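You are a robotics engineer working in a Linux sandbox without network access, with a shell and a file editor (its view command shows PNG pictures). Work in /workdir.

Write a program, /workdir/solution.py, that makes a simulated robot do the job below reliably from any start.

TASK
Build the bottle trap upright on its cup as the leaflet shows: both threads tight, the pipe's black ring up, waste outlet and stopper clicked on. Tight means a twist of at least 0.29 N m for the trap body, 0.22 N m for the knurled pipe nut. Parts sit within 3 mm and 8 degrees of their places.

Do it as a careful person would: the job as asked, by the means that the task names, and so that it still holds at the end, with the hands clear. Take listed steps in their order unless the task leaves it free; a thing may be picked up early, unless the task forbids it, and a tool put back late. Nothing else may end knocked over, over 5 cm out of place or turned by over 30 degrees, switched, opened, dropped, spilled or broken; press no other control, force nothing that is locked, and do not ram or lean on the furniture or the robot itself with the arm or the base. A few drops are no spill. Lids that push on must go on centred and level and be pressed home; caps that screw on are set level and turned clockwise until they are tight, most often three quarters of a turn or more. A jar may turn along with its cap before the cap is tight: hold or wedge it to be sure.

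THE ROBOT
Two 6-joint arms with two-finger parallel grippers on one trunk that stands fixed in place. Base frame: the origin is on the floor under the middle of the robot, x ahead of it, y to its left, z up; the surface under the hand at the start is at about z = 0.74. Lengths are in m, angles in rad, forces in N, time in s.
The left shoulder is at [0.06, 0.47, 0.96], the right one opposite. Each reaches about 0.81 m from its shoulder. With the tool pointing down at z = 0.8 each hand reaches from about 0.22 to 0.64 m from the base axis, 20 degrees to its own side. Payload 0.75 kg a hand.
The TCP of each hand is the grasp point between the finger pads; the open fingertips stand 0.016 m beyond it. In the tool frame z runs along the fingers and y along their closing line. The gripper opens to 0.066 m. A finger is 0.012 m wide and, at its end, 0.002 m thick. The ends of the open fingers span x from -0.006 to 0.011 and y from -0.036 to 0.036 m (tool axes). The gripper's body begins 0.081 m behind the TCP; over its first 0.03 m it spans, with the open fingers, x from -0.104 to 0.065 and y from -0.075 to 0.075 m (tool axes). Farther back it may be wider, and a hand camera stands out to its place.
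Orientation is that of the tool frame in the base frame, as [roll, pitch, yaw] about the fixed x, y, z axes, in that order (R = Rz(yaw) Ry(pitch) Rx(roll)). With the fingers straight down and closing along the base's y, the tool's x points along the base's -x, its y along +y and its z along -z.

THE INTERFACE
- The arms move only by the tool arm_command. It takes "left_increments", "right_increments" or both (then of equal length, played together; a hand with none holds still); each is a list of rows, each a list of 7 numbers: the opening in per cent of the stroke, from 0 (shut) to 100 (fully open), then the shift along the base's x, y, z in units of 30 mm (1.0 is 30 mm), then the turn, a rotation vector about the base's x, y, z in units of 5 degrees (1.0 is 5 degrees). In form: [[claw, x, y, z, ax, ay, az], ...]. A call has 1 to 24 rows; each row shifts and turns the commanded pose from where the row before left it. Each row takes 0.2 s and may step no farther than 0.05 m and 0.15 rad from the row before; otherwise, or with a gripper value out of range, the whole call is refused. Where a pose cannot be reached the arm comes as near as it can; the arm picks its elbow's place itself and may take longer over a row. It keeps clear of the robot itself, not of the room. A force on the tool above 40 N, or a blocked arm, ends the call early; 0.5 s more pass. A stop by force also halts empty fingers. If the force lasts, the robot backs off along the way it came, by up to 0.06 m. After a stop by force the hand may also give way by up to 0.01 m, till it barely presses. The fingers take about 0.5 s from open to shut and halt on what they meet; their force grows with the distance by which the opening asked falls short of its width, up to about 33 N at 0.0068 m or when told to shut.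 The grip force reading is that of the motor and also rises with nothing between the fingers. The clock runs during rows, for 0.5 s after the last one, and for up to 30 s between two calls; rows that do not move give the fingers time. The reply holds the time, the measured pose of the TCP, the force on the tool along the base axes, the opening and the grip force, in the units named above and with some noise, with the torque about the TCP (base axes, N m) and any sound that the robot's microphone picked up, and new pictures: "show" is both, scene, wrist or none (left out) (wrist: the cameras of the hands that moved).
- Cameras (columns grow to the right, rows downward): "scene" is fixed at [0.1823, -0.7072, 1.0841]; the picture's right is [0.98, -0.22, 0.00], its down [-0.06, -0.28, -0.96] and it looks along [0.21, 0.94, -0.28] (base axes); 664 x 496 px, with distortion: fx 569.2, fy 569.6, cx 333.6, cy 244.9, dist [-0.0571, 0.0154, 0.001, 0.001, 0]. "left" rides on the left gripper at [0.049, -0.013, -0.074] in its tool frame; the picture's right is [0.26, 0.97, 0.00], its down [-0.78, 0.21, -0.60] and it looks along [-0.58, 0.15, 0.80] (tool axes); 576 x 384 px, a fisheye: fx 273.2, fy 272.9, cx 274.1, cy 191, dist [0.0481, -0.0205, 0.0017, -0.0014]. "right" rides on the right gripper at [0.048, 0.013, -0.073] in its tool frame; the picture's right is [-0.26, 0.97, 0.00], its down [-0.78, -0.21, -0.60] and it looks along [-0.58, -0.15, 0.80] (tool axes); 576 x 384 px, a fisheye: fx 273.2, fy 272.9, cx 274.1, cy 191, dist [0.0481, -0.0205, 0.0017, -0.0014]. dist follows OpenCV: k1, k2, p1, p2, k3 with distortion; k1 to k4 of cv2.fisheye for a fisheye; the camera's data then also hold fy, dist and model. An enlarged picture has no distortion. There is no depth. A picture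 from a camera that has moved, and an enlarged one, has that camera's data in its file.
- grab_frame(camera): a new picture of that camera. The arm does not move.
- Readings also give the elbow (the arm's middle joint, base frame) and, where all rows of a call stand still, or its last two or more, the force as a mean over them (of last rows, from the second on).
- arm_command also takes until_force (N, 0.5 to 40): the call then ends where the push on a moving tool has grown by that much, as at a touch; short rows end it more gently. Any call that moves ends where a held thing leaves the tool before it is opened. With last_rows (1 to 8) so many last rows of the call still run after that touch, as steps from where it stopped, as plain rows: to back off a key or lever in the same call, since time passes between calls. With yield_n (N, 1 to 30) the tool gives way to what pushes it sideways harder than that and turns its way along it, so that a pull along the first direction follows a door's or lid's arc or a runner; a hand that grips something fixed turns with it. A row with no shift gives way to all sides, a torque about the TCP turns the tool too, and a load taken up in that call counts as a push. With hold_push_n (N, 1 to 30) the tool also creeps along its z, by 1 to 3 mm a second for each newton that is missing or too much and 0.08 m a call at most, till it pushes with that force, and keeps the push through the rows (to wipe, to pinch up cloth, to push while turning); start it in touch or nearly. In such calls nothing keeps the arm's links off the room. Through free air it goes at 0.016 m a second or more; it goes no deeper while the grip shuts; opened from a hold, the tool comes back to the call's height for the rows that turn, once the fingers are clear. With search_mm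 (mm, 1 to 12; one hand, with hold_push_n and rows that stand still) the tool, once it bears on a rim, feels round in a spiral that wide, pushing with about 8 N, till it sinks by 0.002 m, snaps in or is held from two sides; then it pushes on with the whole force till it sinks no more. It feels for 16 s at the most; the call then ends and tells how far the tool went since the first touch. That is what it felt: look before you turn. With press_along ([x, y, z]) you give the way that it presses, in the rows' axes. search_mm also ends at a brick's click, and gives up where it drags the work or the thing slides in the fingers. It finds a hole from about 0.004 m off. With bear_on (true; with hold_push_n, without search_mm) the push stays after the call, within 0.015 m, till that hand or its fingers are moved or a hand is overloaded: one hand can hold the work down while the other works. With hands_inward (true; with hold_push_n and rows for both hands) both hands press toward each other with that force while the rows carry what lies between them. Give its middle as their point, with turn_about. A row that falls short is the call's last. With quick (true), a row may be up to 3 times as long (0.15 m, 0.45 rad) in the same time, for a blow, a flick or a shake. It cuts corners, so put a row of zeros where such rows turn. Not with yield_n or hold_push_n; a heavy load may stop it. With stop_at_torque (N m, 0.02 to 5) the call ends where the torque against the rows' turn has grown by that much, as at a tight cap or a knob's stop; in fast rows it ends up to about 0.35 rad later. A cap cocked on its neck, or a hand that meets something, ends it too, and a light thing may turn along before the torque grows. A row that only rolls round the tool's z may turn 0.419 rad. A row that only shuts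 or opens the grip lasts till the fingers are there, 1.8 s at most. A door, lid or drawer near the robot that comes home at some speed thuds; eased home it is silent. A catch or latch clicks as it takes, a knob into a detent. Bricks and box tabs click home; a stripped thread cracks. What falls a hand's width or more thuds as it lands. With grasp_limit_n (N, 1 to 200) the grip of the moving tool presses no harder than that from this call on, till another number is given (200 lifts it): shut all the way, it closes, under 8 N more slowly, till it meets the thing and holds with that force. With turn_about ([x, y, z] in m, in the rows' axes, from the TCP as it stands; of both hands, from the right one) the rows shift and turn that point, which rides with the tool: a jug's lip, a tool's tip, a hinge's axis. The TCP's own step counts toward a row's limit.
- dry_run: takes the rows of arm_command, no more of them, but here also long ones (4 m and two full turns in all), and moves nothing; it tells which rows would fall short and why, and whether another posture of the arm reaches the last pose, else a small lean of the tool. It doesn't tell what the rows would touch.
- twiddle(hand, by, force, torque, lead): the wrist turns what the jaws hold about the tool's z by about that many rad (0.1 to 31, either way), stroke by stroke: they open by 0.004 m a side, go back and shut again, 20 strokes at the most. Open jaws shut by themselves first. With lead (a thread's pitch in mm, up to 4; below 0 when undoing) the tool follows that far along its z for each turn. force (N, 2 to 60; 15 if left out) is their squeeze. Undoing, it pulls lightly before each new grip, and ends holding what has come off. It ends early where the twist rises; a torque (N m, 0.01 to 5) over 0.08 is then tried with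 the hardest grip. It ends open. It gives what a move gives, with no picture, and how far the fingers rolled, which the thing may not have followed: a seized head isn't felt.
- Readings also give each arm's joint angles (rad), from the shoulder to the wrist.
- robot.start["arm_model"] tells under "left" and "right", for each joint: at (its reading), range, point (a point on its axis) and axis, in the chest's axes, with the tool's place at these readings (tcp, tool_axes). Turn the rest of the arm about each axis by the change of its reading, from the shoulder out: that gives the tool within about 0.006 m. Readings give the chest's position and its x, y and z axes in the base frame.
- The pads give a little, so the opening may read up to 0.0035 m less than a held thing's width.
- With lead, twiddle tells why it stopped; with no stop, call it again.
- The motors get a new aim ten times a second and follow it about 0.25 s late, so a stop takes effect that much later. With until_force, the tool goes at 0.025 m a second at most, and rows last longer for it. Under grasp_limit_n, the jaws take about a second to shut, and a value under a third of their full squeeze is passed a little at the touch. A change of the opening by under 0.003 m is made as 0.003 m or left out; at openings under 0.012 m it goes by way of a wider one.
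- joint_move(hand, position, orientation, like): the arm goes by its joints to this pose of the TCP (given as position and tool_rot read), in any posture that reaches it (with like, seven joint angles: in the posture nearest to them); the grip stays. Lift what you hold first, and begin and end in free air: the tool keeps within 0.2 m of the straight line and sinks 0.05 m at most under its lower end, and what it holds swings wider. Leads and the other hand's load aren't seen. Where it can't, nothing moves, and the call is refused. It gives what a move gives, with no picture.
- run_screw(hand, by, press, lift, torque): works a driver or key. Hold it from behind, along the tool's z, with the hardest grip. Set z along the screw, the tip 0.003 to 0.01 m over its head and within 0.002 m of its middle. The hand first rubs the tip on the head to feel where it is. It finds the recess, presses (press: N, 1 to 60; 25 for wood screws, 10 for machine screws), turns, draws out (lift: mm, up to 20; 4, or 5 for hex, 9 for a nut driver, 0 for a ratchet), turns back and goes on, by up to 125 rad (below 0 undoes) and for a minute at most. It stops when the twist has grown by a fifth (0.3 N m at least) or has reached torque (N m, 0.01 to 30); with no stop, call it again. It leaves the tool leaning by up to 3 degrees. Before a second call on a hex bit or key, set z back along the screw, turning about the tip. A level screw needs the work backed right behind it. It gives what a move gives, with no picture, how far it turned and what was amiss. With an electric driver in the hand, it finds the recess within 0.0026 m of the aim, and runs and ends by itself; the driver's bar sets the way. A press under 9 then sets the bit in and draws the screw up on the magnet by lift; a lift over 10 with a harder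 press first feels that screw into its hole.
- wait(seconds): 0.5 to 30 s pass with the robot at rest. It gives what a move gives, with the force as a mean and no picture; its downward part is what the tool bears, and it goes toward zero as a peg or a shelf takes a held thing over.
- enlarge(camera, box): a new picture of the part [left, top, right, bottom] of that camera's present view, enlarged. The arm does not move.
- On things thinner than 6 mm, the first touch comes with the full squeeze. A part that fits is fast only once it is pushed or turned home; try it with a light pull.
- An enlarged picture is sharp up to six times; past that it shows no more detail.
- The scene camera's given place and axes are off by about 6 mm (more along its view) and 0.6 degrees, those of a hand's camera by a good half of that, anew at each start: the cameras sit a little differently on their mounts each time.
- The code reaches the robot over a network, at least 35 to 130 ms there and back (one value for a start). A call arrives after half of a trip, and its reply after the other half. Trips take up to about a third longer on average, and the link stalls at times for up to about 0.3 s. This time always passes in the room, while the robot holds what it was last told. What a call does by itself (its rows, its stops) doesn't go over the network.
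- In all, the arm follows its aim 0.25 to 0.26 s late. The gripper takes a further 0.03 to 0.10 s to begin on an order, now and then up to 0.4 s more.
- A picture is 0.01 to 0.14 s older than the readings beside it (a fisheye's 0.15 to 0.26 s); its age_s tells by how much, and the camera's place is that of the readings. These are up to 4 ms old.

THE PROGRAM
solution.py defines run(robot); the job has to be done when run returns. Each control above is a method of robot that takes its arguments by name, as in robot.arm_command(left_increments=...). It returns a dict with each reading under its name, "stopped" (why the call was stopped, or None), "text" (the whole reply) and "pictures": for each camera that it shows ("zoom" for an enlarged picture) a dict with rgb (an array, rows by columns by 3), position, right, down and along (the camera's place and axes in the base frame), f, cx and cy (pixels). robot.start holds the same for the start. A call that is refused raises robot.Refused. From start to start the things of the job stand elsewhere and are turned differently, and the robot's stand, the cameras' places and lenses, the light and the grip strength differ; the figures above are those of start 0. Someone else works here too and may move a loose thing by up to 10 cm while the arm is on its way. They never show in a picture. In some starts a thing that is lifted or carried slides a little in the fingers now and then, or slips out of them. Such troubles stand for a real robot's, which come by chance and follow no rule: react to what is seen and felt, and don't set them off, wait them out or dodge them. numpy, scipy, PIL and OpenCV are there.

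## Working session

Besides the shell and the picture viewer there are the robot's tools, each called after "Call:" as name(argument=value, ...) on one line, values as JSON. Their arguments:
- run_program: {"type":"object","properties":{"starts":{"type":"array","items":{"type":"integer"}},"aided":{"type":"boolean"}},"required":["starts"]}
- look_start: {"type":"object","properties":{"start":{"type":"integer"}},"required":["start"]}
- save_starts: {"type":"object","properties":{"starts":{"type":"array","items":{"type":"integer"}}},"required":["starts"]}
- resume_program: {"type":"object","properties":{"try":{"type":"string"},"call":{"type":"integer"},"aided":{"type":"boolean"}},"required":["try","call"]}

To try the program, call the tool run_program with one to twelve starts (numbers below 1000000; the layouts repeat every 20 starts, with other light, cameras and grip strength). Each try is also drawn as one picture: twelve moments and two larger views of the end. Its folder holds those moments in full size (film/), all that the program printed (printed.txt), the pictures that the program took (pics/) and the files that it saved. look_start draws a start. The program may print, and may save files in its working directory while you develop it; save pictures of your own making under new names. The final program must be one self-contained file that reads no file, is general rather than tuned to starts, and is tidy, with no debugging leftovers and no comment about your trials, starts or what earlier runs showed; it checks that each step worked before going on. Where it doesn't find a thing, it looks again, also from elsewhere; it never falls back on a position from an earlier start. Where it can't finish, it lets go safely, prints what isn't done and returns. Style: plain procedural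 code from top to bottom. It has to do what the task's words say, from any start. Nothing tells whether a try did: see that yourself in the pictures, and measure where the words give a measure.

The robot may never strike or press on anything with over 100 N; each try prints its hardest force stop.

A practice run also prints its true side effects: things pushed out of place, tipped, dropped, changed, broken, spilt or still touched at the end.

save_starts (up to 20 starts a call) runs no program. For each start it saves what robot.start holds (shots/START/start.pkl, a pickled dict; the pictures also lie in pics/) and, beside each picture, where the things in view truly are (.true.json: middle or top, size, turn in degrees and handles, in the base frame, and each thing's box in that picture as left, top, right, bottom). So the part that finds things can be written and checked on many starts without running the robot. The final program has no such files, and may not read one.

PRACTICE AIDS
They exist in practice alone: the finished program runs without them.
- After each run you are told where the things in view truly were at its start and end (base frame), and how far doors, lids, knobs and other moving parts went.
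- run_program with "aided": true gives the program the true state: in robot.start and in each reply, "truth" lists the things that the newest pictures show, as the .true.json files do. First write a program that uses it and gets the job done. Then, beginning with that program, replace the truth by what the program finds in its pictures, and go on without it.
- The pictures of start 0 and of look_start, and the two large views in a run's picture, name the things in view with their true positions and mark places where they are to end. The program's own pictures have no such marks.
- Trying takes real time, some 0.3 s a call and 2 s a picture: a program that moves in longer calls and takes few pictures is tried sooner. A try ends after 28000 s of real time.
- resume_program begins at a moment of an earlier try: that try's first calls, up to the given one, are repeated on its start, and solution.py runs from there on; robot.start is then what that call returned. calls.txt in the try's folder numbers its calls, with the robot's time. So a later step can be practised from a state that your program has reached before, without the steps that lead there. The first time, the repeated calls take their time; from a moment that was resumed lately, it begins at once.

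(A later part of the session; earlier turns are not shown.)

```bash
cd /workdir && sed -n 1,370p dev/p6_job.py
```

```text
def set_up(robot):
    for store in (state, things, missing, fallen, attempts):
        store.clear()
    state.update(robot=robot, reading=robot.start)
    for hand in HANDS:
        set_up_arm(hand)
    for hand in HANDS:
        anchor(hand)
        calibrate_mount(hand)


def holder_points(site):
    return site + UP * HOLD_HEIGHT + (bare_hand(WIDE) - HOLD_POINT) @ leaning("right", site, HOLD_TILT).T


def in_holders_way(site, room):
    """The loose parts that leave less than this room to the hand that holds the cup at a site."""
    points = holder_points(site)
    return {name for name, thing in things.items() if name != "cup" and clearance(points, [thing]) < min(room, clearance(points, []))}


def table_grid(xs, ys):
    """Places on the table, and how far each lies outside the left and the right tray."""
    places = np.stack(np.meshgrid(xs, ys, TABLE), -1).reshape(-1, 3)
    beyond = np.array([np.abs((places - middle) @ axes.T) - TRAY_HALF for middle, axes in state["trays"]])
    return places, np.linalg.norm(np.maximum(beyond, 0), axis=2) + np.minimum(beyond.max(2), 0)


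def choose_site(gone):
    """The place on the bare table that both arms reach best, with room for the hand that holds the cup once these parts are gone."""
    here = things["cup"]["base"]
    sites, outside = table_grid(here[0] + 0.004 * np.arange(-75, 50), here[1] + 0.004 * np.arange(-90, 75))
    way = np.linalg.norm((sites - here)[:, :2], axis=1)
    front = max(0.32, 0.03 + min(middle[0] - np.abs(axes[:, 0]) @ TRAY_HALF for middle, axes in state["trays"]))
    free = (outside.min(0) > 0.04) & (sites[:, 0] > front - 0.005 * (way < 0.001)) & (reach("right", sites) < 0.735) & (reach("left", sites) < 0.56)
    for name, thing in things.items():
        free &= (name == "cup") | (np.linalg.norm(sites - thing["base"], axis=1) > 0.08)
    if not free.any():
        raise LookupError("there is no free place that both hands reach")
    cost = np.maximum(reach("right", sites) - 0.13, reach("left", sites)) + 0.1 * way - 0.012 * (way < 0.001)
    return min(zip(sites[free], cost[free]), key=lambda pair: pair[1] + 0.06 * len(in_holders_way(pair[0], 0.012) - set(gone)))[0]


def free_spots(name, hand):
    """Places where a hand can set a part down out of the way and in reach of the part's own hand, the best first:
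    where it stood at first, between the trays, and on or beside the right one."""
    spots, outside = table_grid(np.arange(0.3, 0.52, 0.015), np.arange(-0.3, 0.4, 0.015))
    (left, _), (right, _) = state["trays"]
    spots[outside[1] < 0, 2] = TRAY_FLOOR
    between = (right[1] < spots[:, 1]) & (spots[:, 1] < left[1])
    free = (outside[1] < -0.04) | ((outside.min(0) > 0.04) & (between | (outside[1] < 0.07)))
    others, hands = [thing for key, thing in things.items() if key != name], {hand, GRIPS[name]["hand"]}
    holder = holder_points(things["cup"]["base"]) if "cup" in things and name != "cup" else np.ones((1, 3))

    def merit(spot):
        rooms = [clearance(holder, [standing(name, spot)]), *(np.linalg.norm(spot - thing["base"]) - 0.06 for thing in others)]
        rooms += [clearance(spot + UP * 0.02 + (HAND_BODY @ leaning(owner, spot, 0.8).T), others) for owner in hands]
        beyond = max(reach(owner, spot) - REACH[owner] + 0.065 for owner in hands)
        return min(*rooms, 0.03) - max(beyond, 0) - 0.02 * abs(reach(hand, spot) - 0.42) + spot[2] - TABLE

    return sorted([state["homes"][name], *spots[free]], key=merit, reverse=True)


def watch(hand, height):
    """Take an open hand to its post beside the trap, from where it sees this height from the side."""
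    foot = things["cup"]["base"]
    post = foot + UP * max(height + 0.025, 0.11) - outward(hand, foot) * (0.13 if hand == "left" else 0.18)
    points = bare_hand(WIDE) @ leaning(hand, post, 0.55).T
    while clearance(post + points, things.values()) < 0.02 and post[2] < TABLE + 0.26:
        post = post + UP * 0.02
    arms[hand]["opening"] = WIDE
    if np.linalg.norm(pose(hand)[0] - post) > 0.03 or reading(hand, "finger_gap") < WIDE - 0.005:
        travel(hand, TCP, upright(0.55), post)


def find_trap(hand, height):
    """See the trap from a hand's post, and search for it if it is not where it was."""
    watch(hand, height)
    if see(hand, "cup", 0.015, 0.004) is None:
        find_again(hand, things["cup"])
        if not is_upright(things["cup"]):
            raise LookupError("the trap has been knocked over")
        watch(hand, height)
        see(hand, "cup")


def gauge(part, trap, feet, span, trust):
    """Where a part's foot lies from the trap's foot, and the part as the first hand sees it; feet holds where each hand that is to look last saw the trap's foot."""
    eyes = list(feet)
    offset = part["base"] - feet[eyes[0]]
    level = np.clip(height_of(trap), offset[2], offset[2] + height_of(part))
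    weight, depth = np.diag([trust, trust, 0.002]), max(0.004, 0.66 * span)
    total, views, first = weight @ offset, 0, None
    for hand in eyes:
        view, lower = look_at(hand, feet[hand] + UP * level, 0.05), {**trap, "base": feet[hand]}
        upper = fit(view, {**part, "base": feet[hand] + offset}, [lower], span, depth, 0.04)
        lower = fit(view, lower, [upper], span, depth, 0.012)
        if upper["match"] < 0.47 or ("pipe" not in part["parts"] and not colour_fits(view, upper, [lower])):
            continue
        if hand == eyes[0]:
            first = upper
        if lower["match"] > 0.45 and lower["count"] > 200:
            feet[hand] = lower["base"] + (upper["base"] - lower["base"]) @ lower["axis"] * (lower["axis"] - UP)
            ray = unit(upper["base"] - view["at"])
            across_ray = (np.eye(3) - 0.95 * np.outer(ray, ray)) * min(1, upper["match"] / 0.7, lower["match"] / 0.7) ** 4
            weight, total, views = weight + across_ray, total + across_ray @ (upper["base"] - feet[hand]), views + 1
            offset = np.linalg.solve(weight, total)
    return (offset if views else None), first


def grip_of(name):
    """How a thing is held; the trap is taken by the body's neck once that is on."""
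    parts = things[name]["parts"]
    if name == "cup" and "body" in parts:
        return {**GRIPS["body"], "height": parts["body"] + GRIPS["body"]["height"]}
    return GRIPS[name]


def best_tilt(name):
    """The tilt of the right hand that leaves it room on its way to a part and lets it reach over the trap; one that was tried before counts less."""
    grip, merits = GRIPS[name], {}
    at = things[name]["base"] + UP * grip["height"]
    over = things["cup"]["base"] + UP * (height_of(things["cup"]) + 0.02 + grip["height"])
    others = [thing for key, thing in things.items() if key != name]
    for tilt in np.radians([45, 50, 40, 35, 30, 25, 20]):
        tool = leaning("right", at, tilt)
        tcp = at - tool @ grip["point"]
        room = min(tcp[2] + (HAND_BODY @ tool[2]).min() - TRAY_RIM, approach_room(tcp, tool, others))
        elbow = solve("right", np.r_[joints("right")[:5], 0], np.array(grip["point"]), upright(tilt), over)[2]
        merits[tilt] = min(room / 0.012, 1) + min((elbow - 0.2) / 0.3, 1) - 0.2 * attempts[name, tilt]
    tilt = max(merits, key=merits.get)
    attempts[name, tilt] += 1
    return tilt


def holds(hand, gap):
    return abs(reading(hand, "finger_gap") - gap) < min(0.004, 0.6 * gap)


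def approach(name, grip, axis):
    """Bring the open fingers round a thing, looking at it on the way; tells whether it stayed in its place."""
    hand, point = grip["hand"], np.array(grip["point"])
    tilt = math.atan2(-axis[0], -axis[2])
    for back, span, stray in ((0.11, 0.03, 0.04), (0.04, 0.012, 0.012)):
        thing = things[name]
        goal = thing["base"] + thing["axis"] * grip["height"]
        arms[hand]["opening"] = WIDE if back > 0.1 or tilt else grip["open"]
        travel(hand, point, axis, goal - leaning(hand, goal, tilt)[:, 2] * back)
        off = see(hand, name, span)
        if off is None:
            find_again(hand, thing)
        if off is None or off > stray:
            return False
    goal = things[name]["base"] + things[name]["axis"] * grip["height"]
    move(hand, point, axis, goal, speed=0.01)
    settle(hand, point, axis, goal)
    return True


def hold(hand, name, grip):
    """Note that a hand has gripped a thing, and see how it sits in the fingers."""
    thing = things.pop(name)
    thing.pop("seen", None)
    arms[hand].update(held={**in_tool(hand, thing), "gripped": True}, grip=grip, origin=thing["base"])
    check_hold(hand, 0.005)


def take(name):
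    """Pick a thing up in the grip in which it is put on."""
    for _ in range(6):
        stand_up(name)
        grip = grip_of(name)
        hand, axis = grip["hand"], upright(best_tilt(name) if grip["hand"] == "right" else 0.0)
        if not approach(name, grip, axis):
            continue
        set_grip(hand, 0.0)
        if holds(hand, grip["gap"]):
            break
        set_grip(hand, grip["open"])
        retreat(hand, 0.05)
    else:
        raise LookupError(f"the {name} could not be gripped")
    hold(hand, name, grip)
    move(hand, arms[hand]["held"]["base"], axis, arms[hand]["origin"] + UP * 0.025, speed=0.015)
    check_hold(hand, 0.008)


def check_hold(hand, span):
    """Make sure that a thing is still in the fingers, and see where it is in them."""
    if not holds(hand, arms[hand]["grip"]["gap"]):
        raise RuntimeError(f"the {hand} hand has lost what it held")
    guess = in_room(hand, arms[hand]["held"])
    found = fit(look(hand, guess, span), guess, (), span, 0.004)
    if found["match"] > 0.5:
        arms[hand]["held"] = in_tool(hand, found)


def carry(hand, foot, speed=None, learn=True):
    """Bring the foot of what a hand holds to a place, upright."""
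    held = arms[hand]["held"]
    if speed is None:
        travel(hand, held["base"], held["axis"], foot)
    else:
        move(hand, held["base"], held["axis"], foot, speed=speed, learn=learn)


def release(hand):
    set_grip(hand, arms[hand]["grip"]["open"])
    thing, arms[hand]["held"] = in_room(hand, arms[hand]["held"]), None
    return {key: thing[key] for key in ("parts", "base", "axis")}


def put_down(hand, foot):
    """Stand what a hand holds on the table or a tray."""
    carry(hand, foot + UP * 0.025)
    check_hold(hand, 0.008)
    carry(hand, foot + UP * 0.005, 0.01)
    carry(hand, foot - UP * 0.0015, 0.004, False)
    thing = release(hand)
    things[name_of(thing)] = {"parts": thing["parts"], "base": np.r_[thing["base"][:2], foot[2]], "axis": UP}
    retreat(hand, 0.05)


def approach_room(at, tool, obstacles):
    """How far an open hand keeps from some things on its way along its fingers to a pose."""
    points = at + bare_hand(WIDE) @ tool.T
    return min(clearance(points - tool[:, 2] * back, obstacles) for back in np.linspace(0, 0.11, 8))


def hover(hand, at, tool):
    """The posture from which a hand can go along its fingers to a pose, and lift from there; None if there is none."""
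    q = posture(hand, TCP, at - tool[:, 2] * 0.08, tool)
    if q is None or any(posture(hand, TCP, at + UP * rise, tool, q) is None for rise in (-0.01, 0.025, 0.12)):
        return None
    return q


def setting_pitch(held):
    """The pitch of a hand at which a thing held this way is most nearly upright on the table while the hand stays off it."""
    def merit(pitch):
        tool = pitched(heading(0), pitch)
        floor = lowest(placed(held, TCP, tool))
        room = min((HAND_BODY @ tool[2]).min() - 0.016, (FINGER @ tool[2]).min() - 0.002) - floor
        return held["axis"] @ tool[2] + 100 * min(room, 0)

    return max(np.radians(np.arange(-70, 71)), key=merit)


def pinch_place(thing, height, tool):
    """Where the fingers go to pinch a thing at this height of its axis without touching the table."""
    place = thing["base"] + height * thing["axis"]
    return place + UP * max(lowest(thing) + 0.0025 - place[2] - ((FINGER - PINCH_POINT) @ tool[2]).min(), 0)


def best_pinch(name):
    """The hand, grip and tool axes with which a part, as it lies, can be reached and turned most nearly upright."""
    thing, ways = things[name], []
    others = [other_thing for key, other_thing in things.items() if key != name]
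    for azimuth in math.atan2(thing["axis"][1], thing["axis"][0]) + np.radians(np.arange(0, 360, 30)):
        for pitch in np.radians(np.arange(-50, 56, 5)):
            tool = pitched(heading(azimuth), pitch)
            if abs(tool[:, 1] @ thing["axis"]) > 0.13:
                continue
            side = int(tool[:, 2] @ thing["axis"] > 0)
            part = list(thing["parts"])[side - 1]
            height, width = PINCHES[part][side]
            grip = {"height": thing["parts"][part] + height, "gap": width - 0.0015, "open": WIDE}
            at = pinch_place(thing, grip["height"], tool) - tool @ PINCH_POINT
            room = min(at[2] + (HAND_BODY @ tool[2]).min() - TRAY_RIM, approach_room(at, tool, others))
            held = placed(thing, -tool.T @ at, tool.T)
            tilt = math.acos(min(held["axis"] @ upright(setting_pitch(held)), 1))
            for hand in (hand for hand in HANDS if room > 0.003 and not arms[hand]["held"]):
                ease = heading(azimuth) @ outward(hand, at) + 3 * (hand == GRIPS[name]["hand"]) - abs(pitch) - 3 * attempts[name, hand, side, pitch]
                ways.append((min(room, 0.015) * 15 - tilt + 0.04 * ease, hand, grip, tool, at, (name, hand, side, pitch)))
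    for _, hand, grip, tool, at, key in sorted(ways, key=lambda way: -way[0]):
        q = hover(hand, at, tool)
        if q is not None:
            attempts[key] += 1
            return hand, grip, tool, q
    raise LookupError(f"the {name} lies where no hand can take it")


def pinch(name):
    """Pick a part up however it lies; gives the hand that holds it, or None if that is to be tried anew."""
    hand, grip, tool, q = best_pinch(name)
    park(other(hand))
    arms[hand]["opening"] = WIDE
    swing(hand, q)
    for back, span in ((0.035, 0.025), (0.0, 0.012)):
        thing = things[name]
        off = see(hand, name, span)
        if off is None or off > span:
            find_again(hand, thing)
            return None
        tool = turn(np.cross(thing["axis"], things[name]["axis"])) @ tool
        goal = pinch_place(things[name], grip["height"], tool) - tool[:, 2] * back
        glide(hand, PINCH_POINT, goal, tool)
    for _ in range(2):
        if np.linalg.norm(pose(hand, None, PINCH_POINT)[0] - goal) > 0.0015:
            glide(hand, PINCH_POINT, goal, tool)
    set_grip(hand, 0.0)
    if not holds(hand, grip["gap"]):
        raise RuntimeError(f"the {name} is not between the fingers")
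    hold(hand, name, grip)
    glide(hand, PINCH_POINT, goal + UP * 0.03, tool)
    check_hold(hand, 0.008)
    return hand


def setting_pose(hand):
    """A free spot, the tool axes with which a hand can set what it has pinched on it, and a posture above it.
    A part that cannot be stood up in this grip is laid, if it can be, so that the hand can come at it from its top."""
    held = arms[hand]["held"]
    pitch, spots = setting_pitch(held), free_spots(name_of(held), hand)
    stands = held["axis"] @ upright(pitch) > 0.98
    for choice, room, count in ((spots[:60], 0.015, 1 if stands else 2), (spots, 0.006, 1)):
        for spot in choice:
            out = outward(hand, spot)
            tools = [pitched(turn(UP * angle) @ out, pitch) for angle in np.radians(np.arange(0, 360, 30))]
            for tool in sorted(tools, key=lambda tool: (0.2 * tool[:, 0] - tool[:, 2]) @ out if stands else abs(tool[:, 2] @ out)):
                tool = turn(np.cross(tool @ held["axis"], UP)) @ tool if stands else tool
                thing = placed(held, TCP, tool)
                at = spot - middle_of(thing) * [1, 1, 0] - UP * lowest(thing)
                visits = [(at, tool), (spot + UP * 0.02, pitched(across(UP, thing["axis"])[0], -0.7))][:count]
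                if all(approach_room(*visit, things.values()) > room for visit in visits) and all(hover(hand, *visit) is not None for visit in visits):
                    return spot, tool, posture(hand, TCP, at + UP * 0.025, tool, hover(hand, at, tool))
    raise LookupError(f"there is no room to set the {name_of(held)} down")


def set_down(hand):
    """Set a pinched part down as nearly upright as the grip allows."""
    spot, tool, q = setting_pose(hand)
    swing(hand, q)
    check_hold(hand, 0.008)
    thing = in_room(hand, arms[hand]["held"])
    tool = turn(np.cross(thing["axis"], UP)) @ pose(hand)[1] if is_upright(thing) else tool
    thing = placed(arms[hand]["held"], TCP, tool)
    at = spot - middle_of(thing) * [1, 1, 0] - UP * lowest(thing)
    glide(hand, TCP, at + UP * 0.005, tool)
    glide(hand, TCP, at - UP * 0.001, tool, False)
    thing = things[name_of(thing)] = release(hand)
    glide(hand, TCP, at - tool[:, 2] * 0.06 + UP * 0.01, tool)
    fallen.add(name_of(thing))
    find_again(hand, thing)


def stand_up(name):
    """Get a part to stand upright within the reach of its own hand."""
    own = GRIPS[name]["hand"]
    for _ in range(6):
        if name not in PINCHES or (is_upright(things[name]) and reach(own, things[name]["base"]) < REACH[own]):
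            return
        hand = pinch(name)
        if hand:
            set_down(hand)
    raise LookupError(f"the {name} could not be stood up")


def recover():
    """After a mishap, get the hands clear and find again what is lost; a part lost over the trap is first looked for there."""
    for hand, arm in arms.items():
        if arm["held"] and holds(hand, arm["grip"]["gap"]):
            if "point" in arm["grip"]:
                carry(hand, in_room(hand, arm["held"])["base"] + UP * 0.02, 0.01)
            else:
                set_down(hand)
            continue
        if arm["held"]:
```

```bash
cd /workdir && sed -n 371,702p dev/p6_job.py
```

```text
            lost = release(hand)
            name = name_of(lost)
            fallen.add(name)
            if name != "cup" and math.hypot(*(lost["base"] - things["cup"]["base"])[:2]) < 0.015:
                things["cup"]["parts"] = {**things["cup"]["parts"], name: FITS_AT[name]["rest"]}
            else:
                missing[name] = lost
        else:
            set_grip(hand, WIDE)
        if pose(hand)[0][2] < TABLE + 0.25:
            retreat(hand, 0.05)
        arm["opening"] = WIDE
    for name, thing in list(missing.items()):
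        find_again(GRIPS[name]["hand"], thing)


def shift_trap(gone):
    """Move the cup, with what is screwed on it, to where both hands can work on it."""
    if not arms["left"]["held"]:
        stand_up("cup")
        state["site"] = choose_site(gone)
        if np.linalg.norm(state["site"] - things["cup"]["base"]) < 0.015:
            return True
        park("right")
        take("cup")
    put_down("left", state["site"])
    find_trap("left", height_of(things["cup"]))
    return np.linalg.norm(state["site"] - things["cup"]["base"]) < 0.015


def set_on(name):
    """Centre a held part over the trap by both cameras, lower it on and let it go."""
    hand, at, trap = GRIPS[name]["hand"], FITS_AT[name], things["cup"]
    feet, span, low = dict.fromkeys((hand, other(hand)), trap["base"]), 0.012, False
    state["snapped"] = False
    away = (in_room(hand, arms[hand]["held"])["base"] - trap["base"]) * [1, 1, 0]
    if name == "body" and np.linalg.norm(away) > 0.13:
        carry(hand, trap["base"] + unit(away) * 0.1 + UP * 0.03)
    carry(hand, trap["base"] + UP * (height_of(trap) + 0.02))
    for _ in range(12):
        if not holds(hand, GRIPS[name]["gap"]):
            raise RuntimeError(f"the {hand} hand has lost the {name}")
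        felt = in_room(hand, arms[hand]["held"])["base"] - feet[hand]
        offset, seen = gauge(in_room(hand, arms[hand]["held"]), trap, feet, span, 0.02)
        if offset is None and not low:
            raise RuntimeError(f"the {name} is not seen over the trap")
        if low and at["release"] and offset is not None:
            offset[2] = felt[2]
        elif seen:
            arms[hand]["held"] = in_tool(hand, seen)
        held, miss, span = arms[hand]["held"], math.inf if offset is None else math.hypot(*offset[:2]), 0.005
        feet[hand] = in_room(hand, held)["base"] - (felt if offset is None else offset)
        if at["release"]:
            deep = max(at["release"], at["mouth"] - 0.0055)
            if low and (miss < 0.003 or name == "body") and felt[2] < (deep + at["mouth"]) / 2:
                break
        else:
            deep = at["mouth"] + 0.002 - (TIPS - held["base"]) @ held["axis"]
            if low and miss < 0.0015 and -0.0014 < offset[2] - deep < 0.002:
                break
        low = miss < (0.0015 if at["release"] else 0.002) and offset[2] < at["mouth"] + 0.008 and not (low and at["release"])
        goal = feet[hand] + UP * (deep if low else at["mouth"] + 0.005)
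        if low and at["release"]:
            path = plan(hand, joints(hand), held["base"], held["axis"], feet[hand] + UP * (at["mouth"] + 0.002), speed=0.004)
            follow(hand, path + plan(hand, path[-1], held["base"], held["axis"], goal, speed=0.003), False)
        else:
            carry(hand, goal, 0.004 if low else 0.008)
            settle(hand, held["base"], held["axis"], goal, 0.0011, 0.0012 if low else 0.002, 3)
    else:
        raise RuntimeError(f"the {name} would not go on")
    if at["release"] and deep > at["release"]:
        carry(hand, feet[hand] + UP * at["release"], 0.007, False)
    release(hand)
    trap["parts"] = {**trap["parts"], name: at["rest"]}
    retreat(hand, 0.05)


def trap_without(*names):
    trap = things["cup"]
    return {"parts": {name: height for name, height in trap["parts"].items() if name not in names}, "base": trap["base"], "axis": trap["axis"]}


def inspect(name, eyes, height, span):
    """The offset of a part on the trap from the trap's foot, and the part as it is seen."""
    trap = trap_without(name, "washer") if name == "nut" else trap_without(name)
    return gauge(standing(name, trap["base"] + UP * height), trap, dict.fromkeys(eyes, trap["base"]), span, 0.1)


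def seated(name):
    """Whether a part that was let go has come to rest in its place; if not, it is found again."""
    hand, at = GRIPS[name]["hand"], FITS_AT[name]
    watch(hand, at["mouth"])
    for height in np.linspace(at["rest"], at["mouth"], 2 + int((at["mouth"] - at["rest"]) / 0.022)):
        offset, seen = inspect(name, (hand, other(hand)), height, 0.012)
        if offset is not None:
            break
    if offset is not None and offset[2] < at["rest"] + at["slack"] and math.hypot(*offset[:2]) < 0.005:
        if name in THREADS:
            things["cup"]["parts"][name] = offset[2]
        see(hand, "cup", 0.01, 0.0)
        return True
    things["cup"] = trap_without(name)
    if offset is None:
        fallen.add(name)
        find_again(hand, standing(name, things["cup"]["base"]))
    else:
        things[name] = seen or standing(name, things["cup"]["base"] + offset)
    return False


def add(name):
    """Put a part on the trap."""
    hand = GRIPS[name]["hand"]
    if name in things:
        take(name)
    find_trap(other(hand), FITS_AT[name]["mouth"])
    if arms[hand]["held"]:
        set_on(name)
    return seated(name)


def over_trap(point, height, roll):
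    """Bring the left fingertips over the trap's axis at this height; gives the foot of that axis as their camera sees it."""
    trap = things["cup"]
    travel("left", point, upright(0), trap["base"] + UP * height, roll)
    level = min(height, height_of(trap)) - 0.01
    found = fit(look_at("left", trap["base"] + UP * level, 0.05), trap, (), 0.007, 0.004, 0.02)
    if found["match"] < 0.42:
        raise RuntimeError("the trap is not seen under the hand")
    return np.r_[(found["base"] + found["axis"] * level)[:2], found["base"][2]]


def grip_top(name, roll):
    """Take the body by its neck, or the nut, from above; gives the joint angles at which the left hand is upright there."""
    foot = things["cup"]["parts"][name]
    goal = over_trap(TIPS, foot + EXTENTS[name][1] + 0.008, roll) + UP * (foot + THREADS[name]["height"])
    move("left", TIPS, upright(0), goal, speed=0.008)
    settle("left", TIPS, upright(0), goal, 0.001)
    set_grip("left", 0.0)
    if not holds("left", THREADS[name]["gap"]):
        raise RuntimeError(f"the {name} is not between the fingers")
    return solve("left", joints("left"), TIPS, upright(0), pose("left", None, TIPS)[0])


def leave_top():
    things["cup"] = {"parts": things["cup"]["parts"], "base": np.r_[pose("left", None, TIPS)[0][:2], TABLE], "axis": UP}
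    set_grip("left", WIDE)
    retreat("left", 0.02)


def twist(name, angle, force):
    """Turn a part clockwise while pressing the trap on the table, whose friction keeps the cup still until the thread is snug."""
    command = pushing("left", grip_top(name, -STROKE / 2), force)
    count = int(angle / 0.13) + 1
    play("left", [rolled("left", command, angle * np.clip(step / count, 0, 1)) for step in range(-1, count + 4)])
    leave_top()


def thread_left(name):
    """How far a part has still to sink on its thread."""
    parts = things["cup"]["parts"]
    watch("right", FITS_AT[name]["home"])
    offset = inspect(name, ("right",), parts[name], 0.007)[0]
    if offset is None:
        raise RuntimeError(f"the {name} is not seen on the trap")
    parts[name] = offset[2]
    return offset[2] - FITS_AT[name]["home"]


def run_down(name):
    """Turn a part until it sinks no farther on its thread."""
    left = thread_left(name)
    for _ in range(9):
        twist(name, STROKE, 14 if name == "body" else 12)
        before, left = left, thread_left(name)
        if left < 0.0018 and before - left < 0.5 * PITCH * STROKE / (2 * math.pi):
            return
    raise RuntimeError(f"the {name} does not run down its thread")


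def aim_spout():
    """Spin the snug trap until its spout, seen from above, points away from the hand that is to hold the cup."""
    for _ in range(4):
        trap = things["cup"]
        travel("left", TCP, upright(0), trap["base"] + UP * 0.27)
        view = look("left", trap, 0.0)
        spout, away = find_spout(view, fit(view, trap, (), 0.008, 0.004, 0.012)), outward("right", trap["base"])
        angle = (math.atan2(np.cross(away, spout)[2], away @ spout) - 0.3) % (2 * math.pi)
        if angle < 1.0 or angle > 2 * math.pi - 0.9:
            return
        twist("nut" if "nut" in trap["parts"] else "body", angle, 7)
    raise RuntimeError("the spout could not be turned away")


def make_room():
    """Move the parts aside that stand where the hand is to hold the cup."""
    if arms["right"]["held"]:
        put_down("right", arms["right"]["origin"])
    for name in in_holders_way(things["cup"]["base"], 0.003):
        take(name)
        put_down(GRIPS[name]["hand"], free_spots(name, GRIPS[name]["hand"])[0])
        attempts.clear()


def hold_cup():
    axis = upright(HOLD_TILT)
    for back in (0.13, 0.055):
        goal = things["cup"]["base"] + UP * HOLD_HEIGHT
        travel("right", HOLD_POINT, axis, goal - leaning("right", goal, HOLD_TILT)[:, 2] * back)
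        if see("right", "cup", 0.01, 0.004) is None:
            raise RuntimeError("the trap is not seen")
    goal = things["cup"]["base"] + UP * HOLD_HEIGHT
    move("right", HOLD_POINT, axis, goal, speed=0.01)
    settle("right", HOLD_POINT, axis, goal, 0.0015, 0.002)
    set_grip("right", 0.0)
    if not holds("right", 2 * PROFILES["cup"][2, 0]):
        raise RuntimeError("the cup is not between the fingers")


def free_roll(name):
    """The roll of the left wrist from which it can turn a little way without meeting the hand that holds the cup."""
    goal = things["cup"]["base"] + UP * (things["cup"]["parts"][name] + THREADS[name]["height"])
    rolls = np.arange(-2.9, 2.95, 0.1)
    q = solve("left", np.r_[joints("left")[:5], 0], TIPS, upright(0), goal)
    gaps = path_clearance("left", [rolled("left", np.r_[q[:5], -arms["left"]["offset"][5]], roll) for roll in rolls])[:, 1]
    return rolls[np.argmax([gaps[k:k + 7].min() for k in range(len(rolls) - 7)])]


def tighten(name):
    """Hold the cup and twist a snug part home; gives the greatest twist that the wrist read."""
    goal = THREADS[name]["twist"] + 0.12
    hold_cup()
    roll, peak = free_roll(name), 0.0
    for _ in range(3):
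        command, angle, torque = pushing("left", grip_top(name, roll), 4), 0.0, 0.0
        while angle < 0.6 and torque < goal:
            angle += np.clip((goal + 0.03 - torque) / 4, 0.012, 0.07)
            play("left", [rolled("left", command, angle)] * 4)
            torque = abs(reading("left", "moment")[2])
            peak = max(peak, torque)
        play("left", [command_for("left", joints("left"))] * 2)
        leave_top()
        if peak >= goal:
            break
    retreat("left", 0.08)
    set_grip("right", WIDE)
    retreat("right", 0.09)
    return peak


def screw(name):
    """Screw the body or the nut tight."""
    make_room()
    find_trap("right", FITS_AT[name]["home"])
    run_down(name)
    aim_spout()
    if tighten(name) < THREADS[name]["twist"] + 0.06:
        return False
    things["cup"]["parts"][name] = FITS_AT[name]["home"]
    return True


def press(name):
    """Press a part straight down with the left fingertips until it clicks."""
    point, at = np.array([0.0034, 0, 0.016]), FITS_AT[name]
    top = at["rest"] + EXTENTS[name][1]
    if not state["snapped"]:
        find_trap("right", at["mouth"])
        arms["left"]["opening"] = CLICKS[name]
        goal = over_trap(point, top + 0.025, 0.0) + UP * top
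        move("left", point, upright(0), goal + UP * 0.004, speed=0.01)
        settle("left", point, upright(0), goal + UP * 0.004, 0.001, 0.002)
        move("left", point, upright(0), goal, speed=0.004, learn=False)
        q = solve("left", joints("left"), point, upright(0), np.r_[goal[:2], pose("left", None, point)[0][2]])
        for force in range(4, 49, 4):
            play("left", [pushing("left", q, force)] * 4)
            if state["snapped"]:
                break
        retreat("left", 0.04)
    if state["snapped"]:
        things["cup"]["parts"][name] = at["home"]
    return state["snapped"]


def achieve(action, *arguments):
    """Try a step until it is seen to have worked, getting the hands clear after a mishap."""
    mishap = None
    for _ in range(8):
        try:
            if mishap:
                recover()
            mishap = None
            if action(*arguments):
                return
        except RuntimeError as trouble:
            mishap = trouble
    raise LookupError(mishap or "it did not work")


def clear_hands():
    """Put back what a hand still holds, and take both hands away."""
    for hand in HANDS:
        try:
            if arms[hand]["held"]:
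                put_down(hand, arms[hand]["origin"])
            elif reading(hand, "grasp_force") > 5:
                set_grip(hand, WIDE)
                retreat(hand, 0.06)
            park(hand)
        except RuntimeError as trouble:
            print(f"Not clear: {trouble}.")


def run(robot):
    set_up(robot)
    steps = [
        ("find the parts", survey), ("stand the cup between the arms", shift_trap, ()), ("put on the seal", add, "seal"),
        ("put on the body", add, "body"), ("screw the body tight", screw, "body"), ("bring the trap into reach", shift_trap, ("pipe", "nut")),
        ("put in the pipe", add, "pipe"), ("put on the washer", add, "washer"), ("put on the nut", add, "nut"), ("screw the nut tight", screw, "nut"),
        ("put on the outlet", add, "outlet"), ("click the outlet home", press, "outlet"), ("put in the sieve", add, "sieve"),
        ("put on the stopper", add, "stopper"), ("click the stopper home", press, "stopper"),
    ]
    while steps:
        try:
            achieve(*steps[0][1:])
        except (LookupError, robot.Refused) as trouble:
            print(f"Stopped because {trouble}. Not done: {', '.join(step[0] for step in steps)}.")
            break
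        steps.pop(0)
    else:
        print("The bottle trap is built.")
    clear_hands()
```

```bash
cd /workdir && cat dev/dbg.py dev/e24.py dev/mk.sh dev/ed.py dev/summ.py dev/sumdrop.py dev/lib.py; ls runs | tail -30
```

```text
import pickle,copy,base64,time,traceback
np.set_printoptions(precision=1, suppress=True, linewidth=220)
TRUE={'cup':'trap cup','seal':'cup seal','washer':'pipe washer','body':'trap body','pipe':'inlet pipe','nut':'knurled pipe nut','outlet':'waste outlet','sieve':'hair sieve','stopper':'mushroom stopper'}
LOG=[]; FITS=[]; MOVES=[]; TRACE=[]; DEV={'n':0,'truth':{},'t0':time.time(),'depth':0}; _call=call; _fit=fit; _follow=follow
def log(*a): TRACE.append(f"{DEV['n']:4d} "+'  '*DEV['depth']+' '.join(str(x) for x in a))
def call(name, **kw):
    r=_call(name, **kw); DEV['n']+=1
    LOG.append(dict(n=DEV['n'],name=name,kw=kw,r={k:v for k,v in r.items() if k not in('pictures','text')},cmd={h:arms[h].get('command') for h in arms}))
    if r.get('truth'): DEV['truth'].update({t['name']:{**t,'n':DEV['n']} for t in r['truth']})
    if r['stopped']: log('STOP',r['stopped'])
    extra=[l for l in r['text'].split('\n') if l and not l.startswith(('left_','right_','t:','chest','left joints','right joints','stops so far')) and name not in('enlarge','grab_frame')]
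    if extra: log('TEXT',extra)
    return r
def true_base(n):
    t=DEV['truth'].get(TRUE[n])
    if t is None: return np.zeros(3)
    y=np.radians(t['yaw']); return np.array([*t['centre'][:2],t['foot_top_z'][0]])-heading(y)*0.0135*(n=='body')
def truth_of(n):
    t=DEV['truth'].get(TRUE[n]); return '' if t is None else f"[{n} {true_base(n)*1e3} yaw {t['yaw']} tilt {t['tilt']} @{t['n']}]"
def slim(t): return {k:v for k,v in t.items() if k!='seen'}
def fit(view,thing,others=(),*a,**kw):
    t=_fit(view,thing,others,*a,**kw); v={k:w for k,w in view.items() if k not in('smooth','rgb')}
    v['rgb']=FITS[-1]['view']['rgb'] if FITS and FITS[-1]['n']==DEV['n'] else cv2.imencode('.jpg',view['rgb'],[1,93])[1].tobytes()
    FITS.append(dict(n=DEV['n'],view=v,guess=slim(thing),thing=slim(t),others=[slim(o) for o in others],a=a,kw=kw)); n=list(t['parts'])
    log(f"fit {n[0]}{'+'+n[-1] if len(n)>1 else ''} base {t['base']*1e3} moved {(t['base']-thing['base'])*1e3} axis {np.degrees(t['axis'][:2]) if t['axis'][2]>0.95 else 'T%.0f/%.0f'%(np.degrees(np.arccos(np.clip(t['axis'][2],-1,1))),np.degrees(np.arctan2(t['axis'][1],t['axis'][0])))} m {t['match']:.2f}"+('' if t.get('spout') is None else f" sp {np.degrees(np.arctan2(t['spout'][1],t['spout'][0])):.0f}/{DEV['truth'].get('trap body',{}).get('yaw')}"),truth_of(n[0]))
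    return t
def follow(hand,path,learn=True):
    b=joints(hand); lag=arms[hand]['lag'].copy(); c0=arms[hand]['command'].copy(); _follow(hand,path,learn); err=pose(hand)[0]-pose(hand,path[-1])[0]
    MOVES.append(dict(n=DEV['n'],hand=hand,begin=b,path=np.array(path),now=joints(hand),lag=lag,cmd0=c0,cmd=arms[hand]['command'].copy(),learn=learn,held=arms[hand].get('held') is not None,err=err))
    log(f"{hand} -> {pose(hand)[0]*1e3} rows {len(path)} err {err*1e3} q {np.degrees(joints(hand)).round()} F {reading(hand,'force')}")
def rep(h,tag=''):
    p,R,_=pose(h); log(f"{tag} {h} tcp={p*1e3} lag={((joints(h)-arms[h]['command'])*1e3).round(0)} F={reading(h,'force')} M={reading(h,'moment')} gap={reading(h,'finger_gap')} grip={reading(h,'grasp_force')}")
def brief(x):
    if isinstance(x,np.ndarray): return str(x*1e3) if x.size<=3 else 'array'
    if isinstance(x,dict): return '{'+'+'.join(x['parts'])+'}' if 'parts' in x else '{}'
    if isinstance(x,(tuple,list)): return '('+', '.join(brief(y) for y in x)+')'
    return f'{x:.4f}' if isinstance(x,float) else str(x)
def checkpoint(name):
    log('CHECKPOINT',name,DEV['n'])
    pickle.dump(dict(dev={**DEV,'depth':0},state={k:v for k,v in state.items() if k not in('robot','reading')},reading={k:v for k,v in state['reading'].items() if k!='pictures'},arms=arms,sightings=sightings,things=things,fallen=fallen),open(f"ck_{DEV['n']:04d}_{name}.pkl",'wb'))
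def traced(name,after=None,ck=False):
    if name not in globals(): return
    f=globals()[name]
    def g(*a,**k):
        if ck and DEV['depth']==0: checkpoint(name+'_'+'_'.join(x for x in a if isinstance(x,str)))
        log(f"> {name}{brief(a)} t={state.get('reading',{}).get('t')} real={time.time()-DEV['t0']:.0f}"); DEV['depth']+=1
        try: r=f(*a,**k)
        except Exception as e: log('EXC',repr(e), traceback.format_exc() if type(e) not in (RuntimeError,LookupError) else ''); raise
        finally: DEV['depth']-=1
        if r is not None: log(f'< {name}',brief(r))
        if after: after(*a)
        return r
    globals()[name]=g
def show_things(*a):
    for n,t in things.items(): log(f"   {n} {t['base']*1e3} err {(t['base']-true_base(n))*1e3}")
    for h in HANDS: log('   offsets',h,np.degrees(arms[h]['offset']),arms[h]['shift']*1e3)
def save():
    open('trace.txt','w').write('\n'.join(TRACE)+'\n')
    pickle.dump(dict(log=LOG,moves=MOVES,fits=FITS,arms=arms,sightings=sightings,things=things,trays=state.get('trays')),open('log.pkl','wb'))
def restore(robot):
    d=pickle.loads(base64.b64decode(RESUME)); state.update(d['state'],robot=robot,reading=d['reading']); arms.update(d['arms']); sightings[:]=d['sightings']; things.update(d['things']); fallen.update(d.get('fallen',())); DEV.update(d['dev'],t0=time.time())
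traced('survey',show_things,True)
for name in ('shift_trap','add','screw','press'): traced(name,None,True)
traced('park')
for name in ('find_again','search','choose_site','take','set_on','gauge','seated','tighten','grip_top','hold_cup','watch','inspect','best_tilt','recover','calibrate_mount','find_trap','approach','put_down','twist','thread_left','run_down','aim_spout','free_roll','clear_hands','make_room','best_pinch','pinch','setting_pose','set_down','swing'): traced(name)
_play=play
def play(h,cs):
    _play(h,cs)
    if len(cs)==4 and np.allclose(cs[0],cs[3]): rep(h,'step')
_set_grip=set_grip
def set_grip(h,o):
    _set_grip(h,o); rep(h,f'grip {o}')
_run=globals().get('run')
def run(robot):
    try: (main if 'main' in globals() else _run)(robot)
    except Exception as e: log(traceback.format_exc()); print('CRASH',repr(e)[:100])
    finally: save(); print('real',round(time.time()-DEV['t0']))

def drop(name,rng):
    hand=GRIPS[name]['hand']
    achieve(lambda: (name in things and take(name)) or True)
    held=arms[hand]['held']; want=np.radians(rng.choice([0,50,90,130,130] if name in PINCHES else [0,40])); home=state['homes'][name]
    for k in range(200):
        s=rng.random(); c=home*(1-s)+np.array([0.36,0.14,0.74])*s+rng.normal(0,0.03,3)*[1,1,0]
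        tool=pitched(turn(UP*rng.uniform(-3.1,3.1))@outward(hand,c),rng.uniform(-1.6,1.9))
        if abs(np.arccos(np.clip(tool[2]@held['axis'],-1,1))-want)>0.2+k*0.003: continue
        pts=hand_points(hand)@tool.T; at=c-middle_of(placed(held,TCP,tool))*[1,1,0]; at[2]=TABLE+max(0.035-pts[:,2].min(),0.1)
        q=posture(hand,TCP,at,tool)
        if q is not None and c[0]>0.3 and clearance(at+pts,things.values())>0.03 and clearance(c[None]+UP*0.02,things.values())>0.05: break
    log('DROP',name,np.degrees(want),at*1e3); park(other(hand)); swing(hand,q)
    lost=release(hand); fallen.add(name); missing[name]=lost; arms[hand]['opening']=WIDE
    call('wait',seconds=2); checkpoint('dropped_'+name)
def regain(name):
    if missing: recover()
    log('FOUND',name,things[name]['base']*1e3,things[name]['axis'],truth_of(name))
    stand_up(name); log('STANDS',name,truth_of(name)); return True
traced('drop'); traced('regain')
def main(robot):
    set_up(robot); achieve(survey); achieve(shift_trap,())
    rng=np.random.default_rng(int(abs(robot.start['left_position'][0]*1e4+robot.start['right_position'][1]*1e7)))
    for name in rng.permutation(['body','pipe','nut','outlet','sieve','stopper'])[:4]:
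        name=str(name)
        try: drop(name,rng); achieve(regain,name)
        except LookupError as e:
            log('FAILED',name,e); print('failed',name); missing.clear()
            for h in HANDS:
                if arms[h]['held']: release(h)
    clear_hands()
#!/bin/bash
# mk.sh [-r checkpoint.pkl] extra files...   (p1..p6 always first)
cd /workdir; R=""; if [ "$1" = "-r" ]; then R=$2; shift; shift; fi
cat dev/p1_geo.py dev/p2_shapes.py dev/p3_vis.py dev/p4_mot.py dev/p5_see.py dev/p6_job.py "$@" > solution.py
if [ -n "$R" ]; then echo "RESUME='$(base64 -w0 $R)'" >> solution.py; python3 -c "import pickle;print('resume at call',pickle.load(open('$R','rb'))['dev']['n'])"; fi
python3 -m py_compile solution.py
def sub(f,a,b,n=1):
    f='/workdir/dev/'+{'1':'p1_geo','2':'p2_shapes','3':'p3_vis','4':'p4_mot','5':'p5_see','6':'p6_job','d':'dbg'}.get(str(f),str(f))+'.py'
    s=open(f).read(); assert s.count(a)>=1,(f,a); assert n==0 or s.count(a)==n,(f,a,s.count(a)); open(f,'w').write(s.replace(a,b))
def redef(f,name,new):
    import re
    f='/workdir/dev/'+{'1':'p1_geo','2':'p2_shapes','3':'p3_vis','4':'p4_mot','5':'p5_see','6':'p6_job','d':'dbg'}.get(str(f),str(f))+'.py'
    s=open(f).read(); a=s.index(f'\ndef {name}(')+1; m=re.search(r'\n\n\n(?=\S)',s[a:]); b=a+m.start()+1 if m else len(s)
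    open(f,'w').write(s[:a]+new.strip('\n')+'\n'+s[b:] if new.strip() else s[:a].rstrip('\n')+'\n'+s[b:])
import sys,glob,re
for run in sorted(glob.glob(f'/workdir/runs/{sys.argv[1]}'),key=lambda s:(s.split('/')[-1][:3],int(s.split('start')[-1]))):
    try: L=open(run+'/trace.txt').read().split('\n')
    except FileNotFoundError: print(run,'no trace'); continue
    ev=[]; last=None; g=0; name=None
    for l in L:
        n=l[:4].strip(); b=l[5:].strip()
        if b.startswith('> set_on'): name=b[9:].split(')')[0]; g=0
        if b.startswith('< gauge') and name: g+=1
        if name and (b.startswith('> seated') or b.startswith('EXC')):
            if g>5: ev.append(f'{name}x{g}')
            name=None
        if b.startswith('EXC') and (n,b[:60])!=last: ev.append(f'{n}:{b[4:].replace("RuntimeError","").replace("LookupError","L")[:70]}'); last=(n,b[:60])
        if b.startswith('< tighten'): ev.append('T'+b[10:14])
        if b.startswith('< seated False'): ev.append(f'{n}:UNSEATED')
        if b.startswith('< approach False'): ev.append(f'{n}:reapproach')
        if b.startswith('> find_again'): ev.append(f'{n}:find{b[12:].split("{")[0]}')
        if b.startswith('TEXT') and 'heard' in b and 'snap' not in b: ev.append(f'{n}:{b[5:40]}')
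        if b.startswith('STOP') : ev.append(f'{n}:STOP{b[19:70]}')
    print(run.split('/')[-1],' '.join(ev)[:int(sys.argv[2]) if len(sys.argv)>2 else 700])
import sys,glob,re
for run in sorted(glob.glob(f'/workdir/runs/{sys.argv[1]}')):
    print('==',run.split('/')[-1]); last=None
    for l in open(run+'/trace.txt').read().split('\n'):
        b=l[5:].strip()
        if re.match(r'DROP|FOUND|STANDS|FAILED|EXC|STOP|< best_pinch|TEXT',b):
            b=re.sub(r'\s+',' ',b).replace('RuntimeError','')[:130]
            if b.startswith('< best_pinch'): b=b[:20]
            if b!=last: print(l[:4],b)
            last=b
# dev loader: exec this to get the program's functions plus helpers
import sys,pickle,json,os,glob; sys.path.insert(0,'/workdir/dev')
from sheet import sheet
from param_shapes import SYM,TRUE,FIXED
NAME={v:k for k,v in TRUE.items()}
for f in ('p1_geo','p2_shapes','p3_vis'):
    if os.path.exists(f'/workdir/dev/{f}.py'): exec(open(f'/workdir/dev/{f}.py').read())
np.set_printoptions(precision=2, suppress=True, linewidth=220)
def nominal(h):
    s=-1 if h=='left' else 1
    return np.array([48.4,12.8*s,-74.1])/1e3,nearest_rotation(np.array([[-0.2555*s,0.9667,0],[-0.776,-0.2055*s,-0.596],[-0.5765,-0.1525*s,0.803]]).T)
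def overlay(view,things,sc=1,crop=None):
    im=cv2.resize(view['rgb'][...,::-1].copy(),None,fx=sc,fy=sc,interpolation=cv2.INTER_CUBIC); allp=[]
    for k,t in enumerate(things):
        pts,_=outline(view,t,0.0015,[o for o in things if o is not t]); px=(project(view,pts)+0.5)*sc-0.5; allp.append(px)
        for u,v in px: cv2.circle(im,(int(u*16),int(v*16)),14,[(0,0,255),(0,200,0),(255,0,255)][k%3],-1,cv2.LINE_AA,4)
    if crop and len(px:=np.vstack(allp)):
        c=(px.min(0)+px.max(0))/2; r=int((px.max(0)-px.min(0)).max()/2+12*sc); im=cv2.getRectSubPix(im,(2*r,2*r),(float(c[0]),float(c[1])))
    return im
def pose_of(r,h): return np.array(r[h+'_position']),Rotation.from_euler('xyz',r[h+'_tool_rot']).as_matrix()
def hand_view(pic,r,h,eye):
    p,R=pose_of(r,h); g=r[h+'_finger_gap']
    return make_view(pic,p+R@eye,R@nominal(h)[1],[(p+R[:,1]*s*g/2,R*[1,s,1]) for s in (-1,1)])
030_start1
030_start10
030_start11
030_start13
030_start2
030_start3
030_start4
030_start6
030_start7
030_start8
030_start9
031_start6
032_start11
032_start12
032_start14
032_start15
032_start16
032_start17
032_start18
032_start19
032_start25
032_start4
032_start6
032_start8
033_start0
033_start1
033_start2
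033_start3
033_start5
033_start8
```

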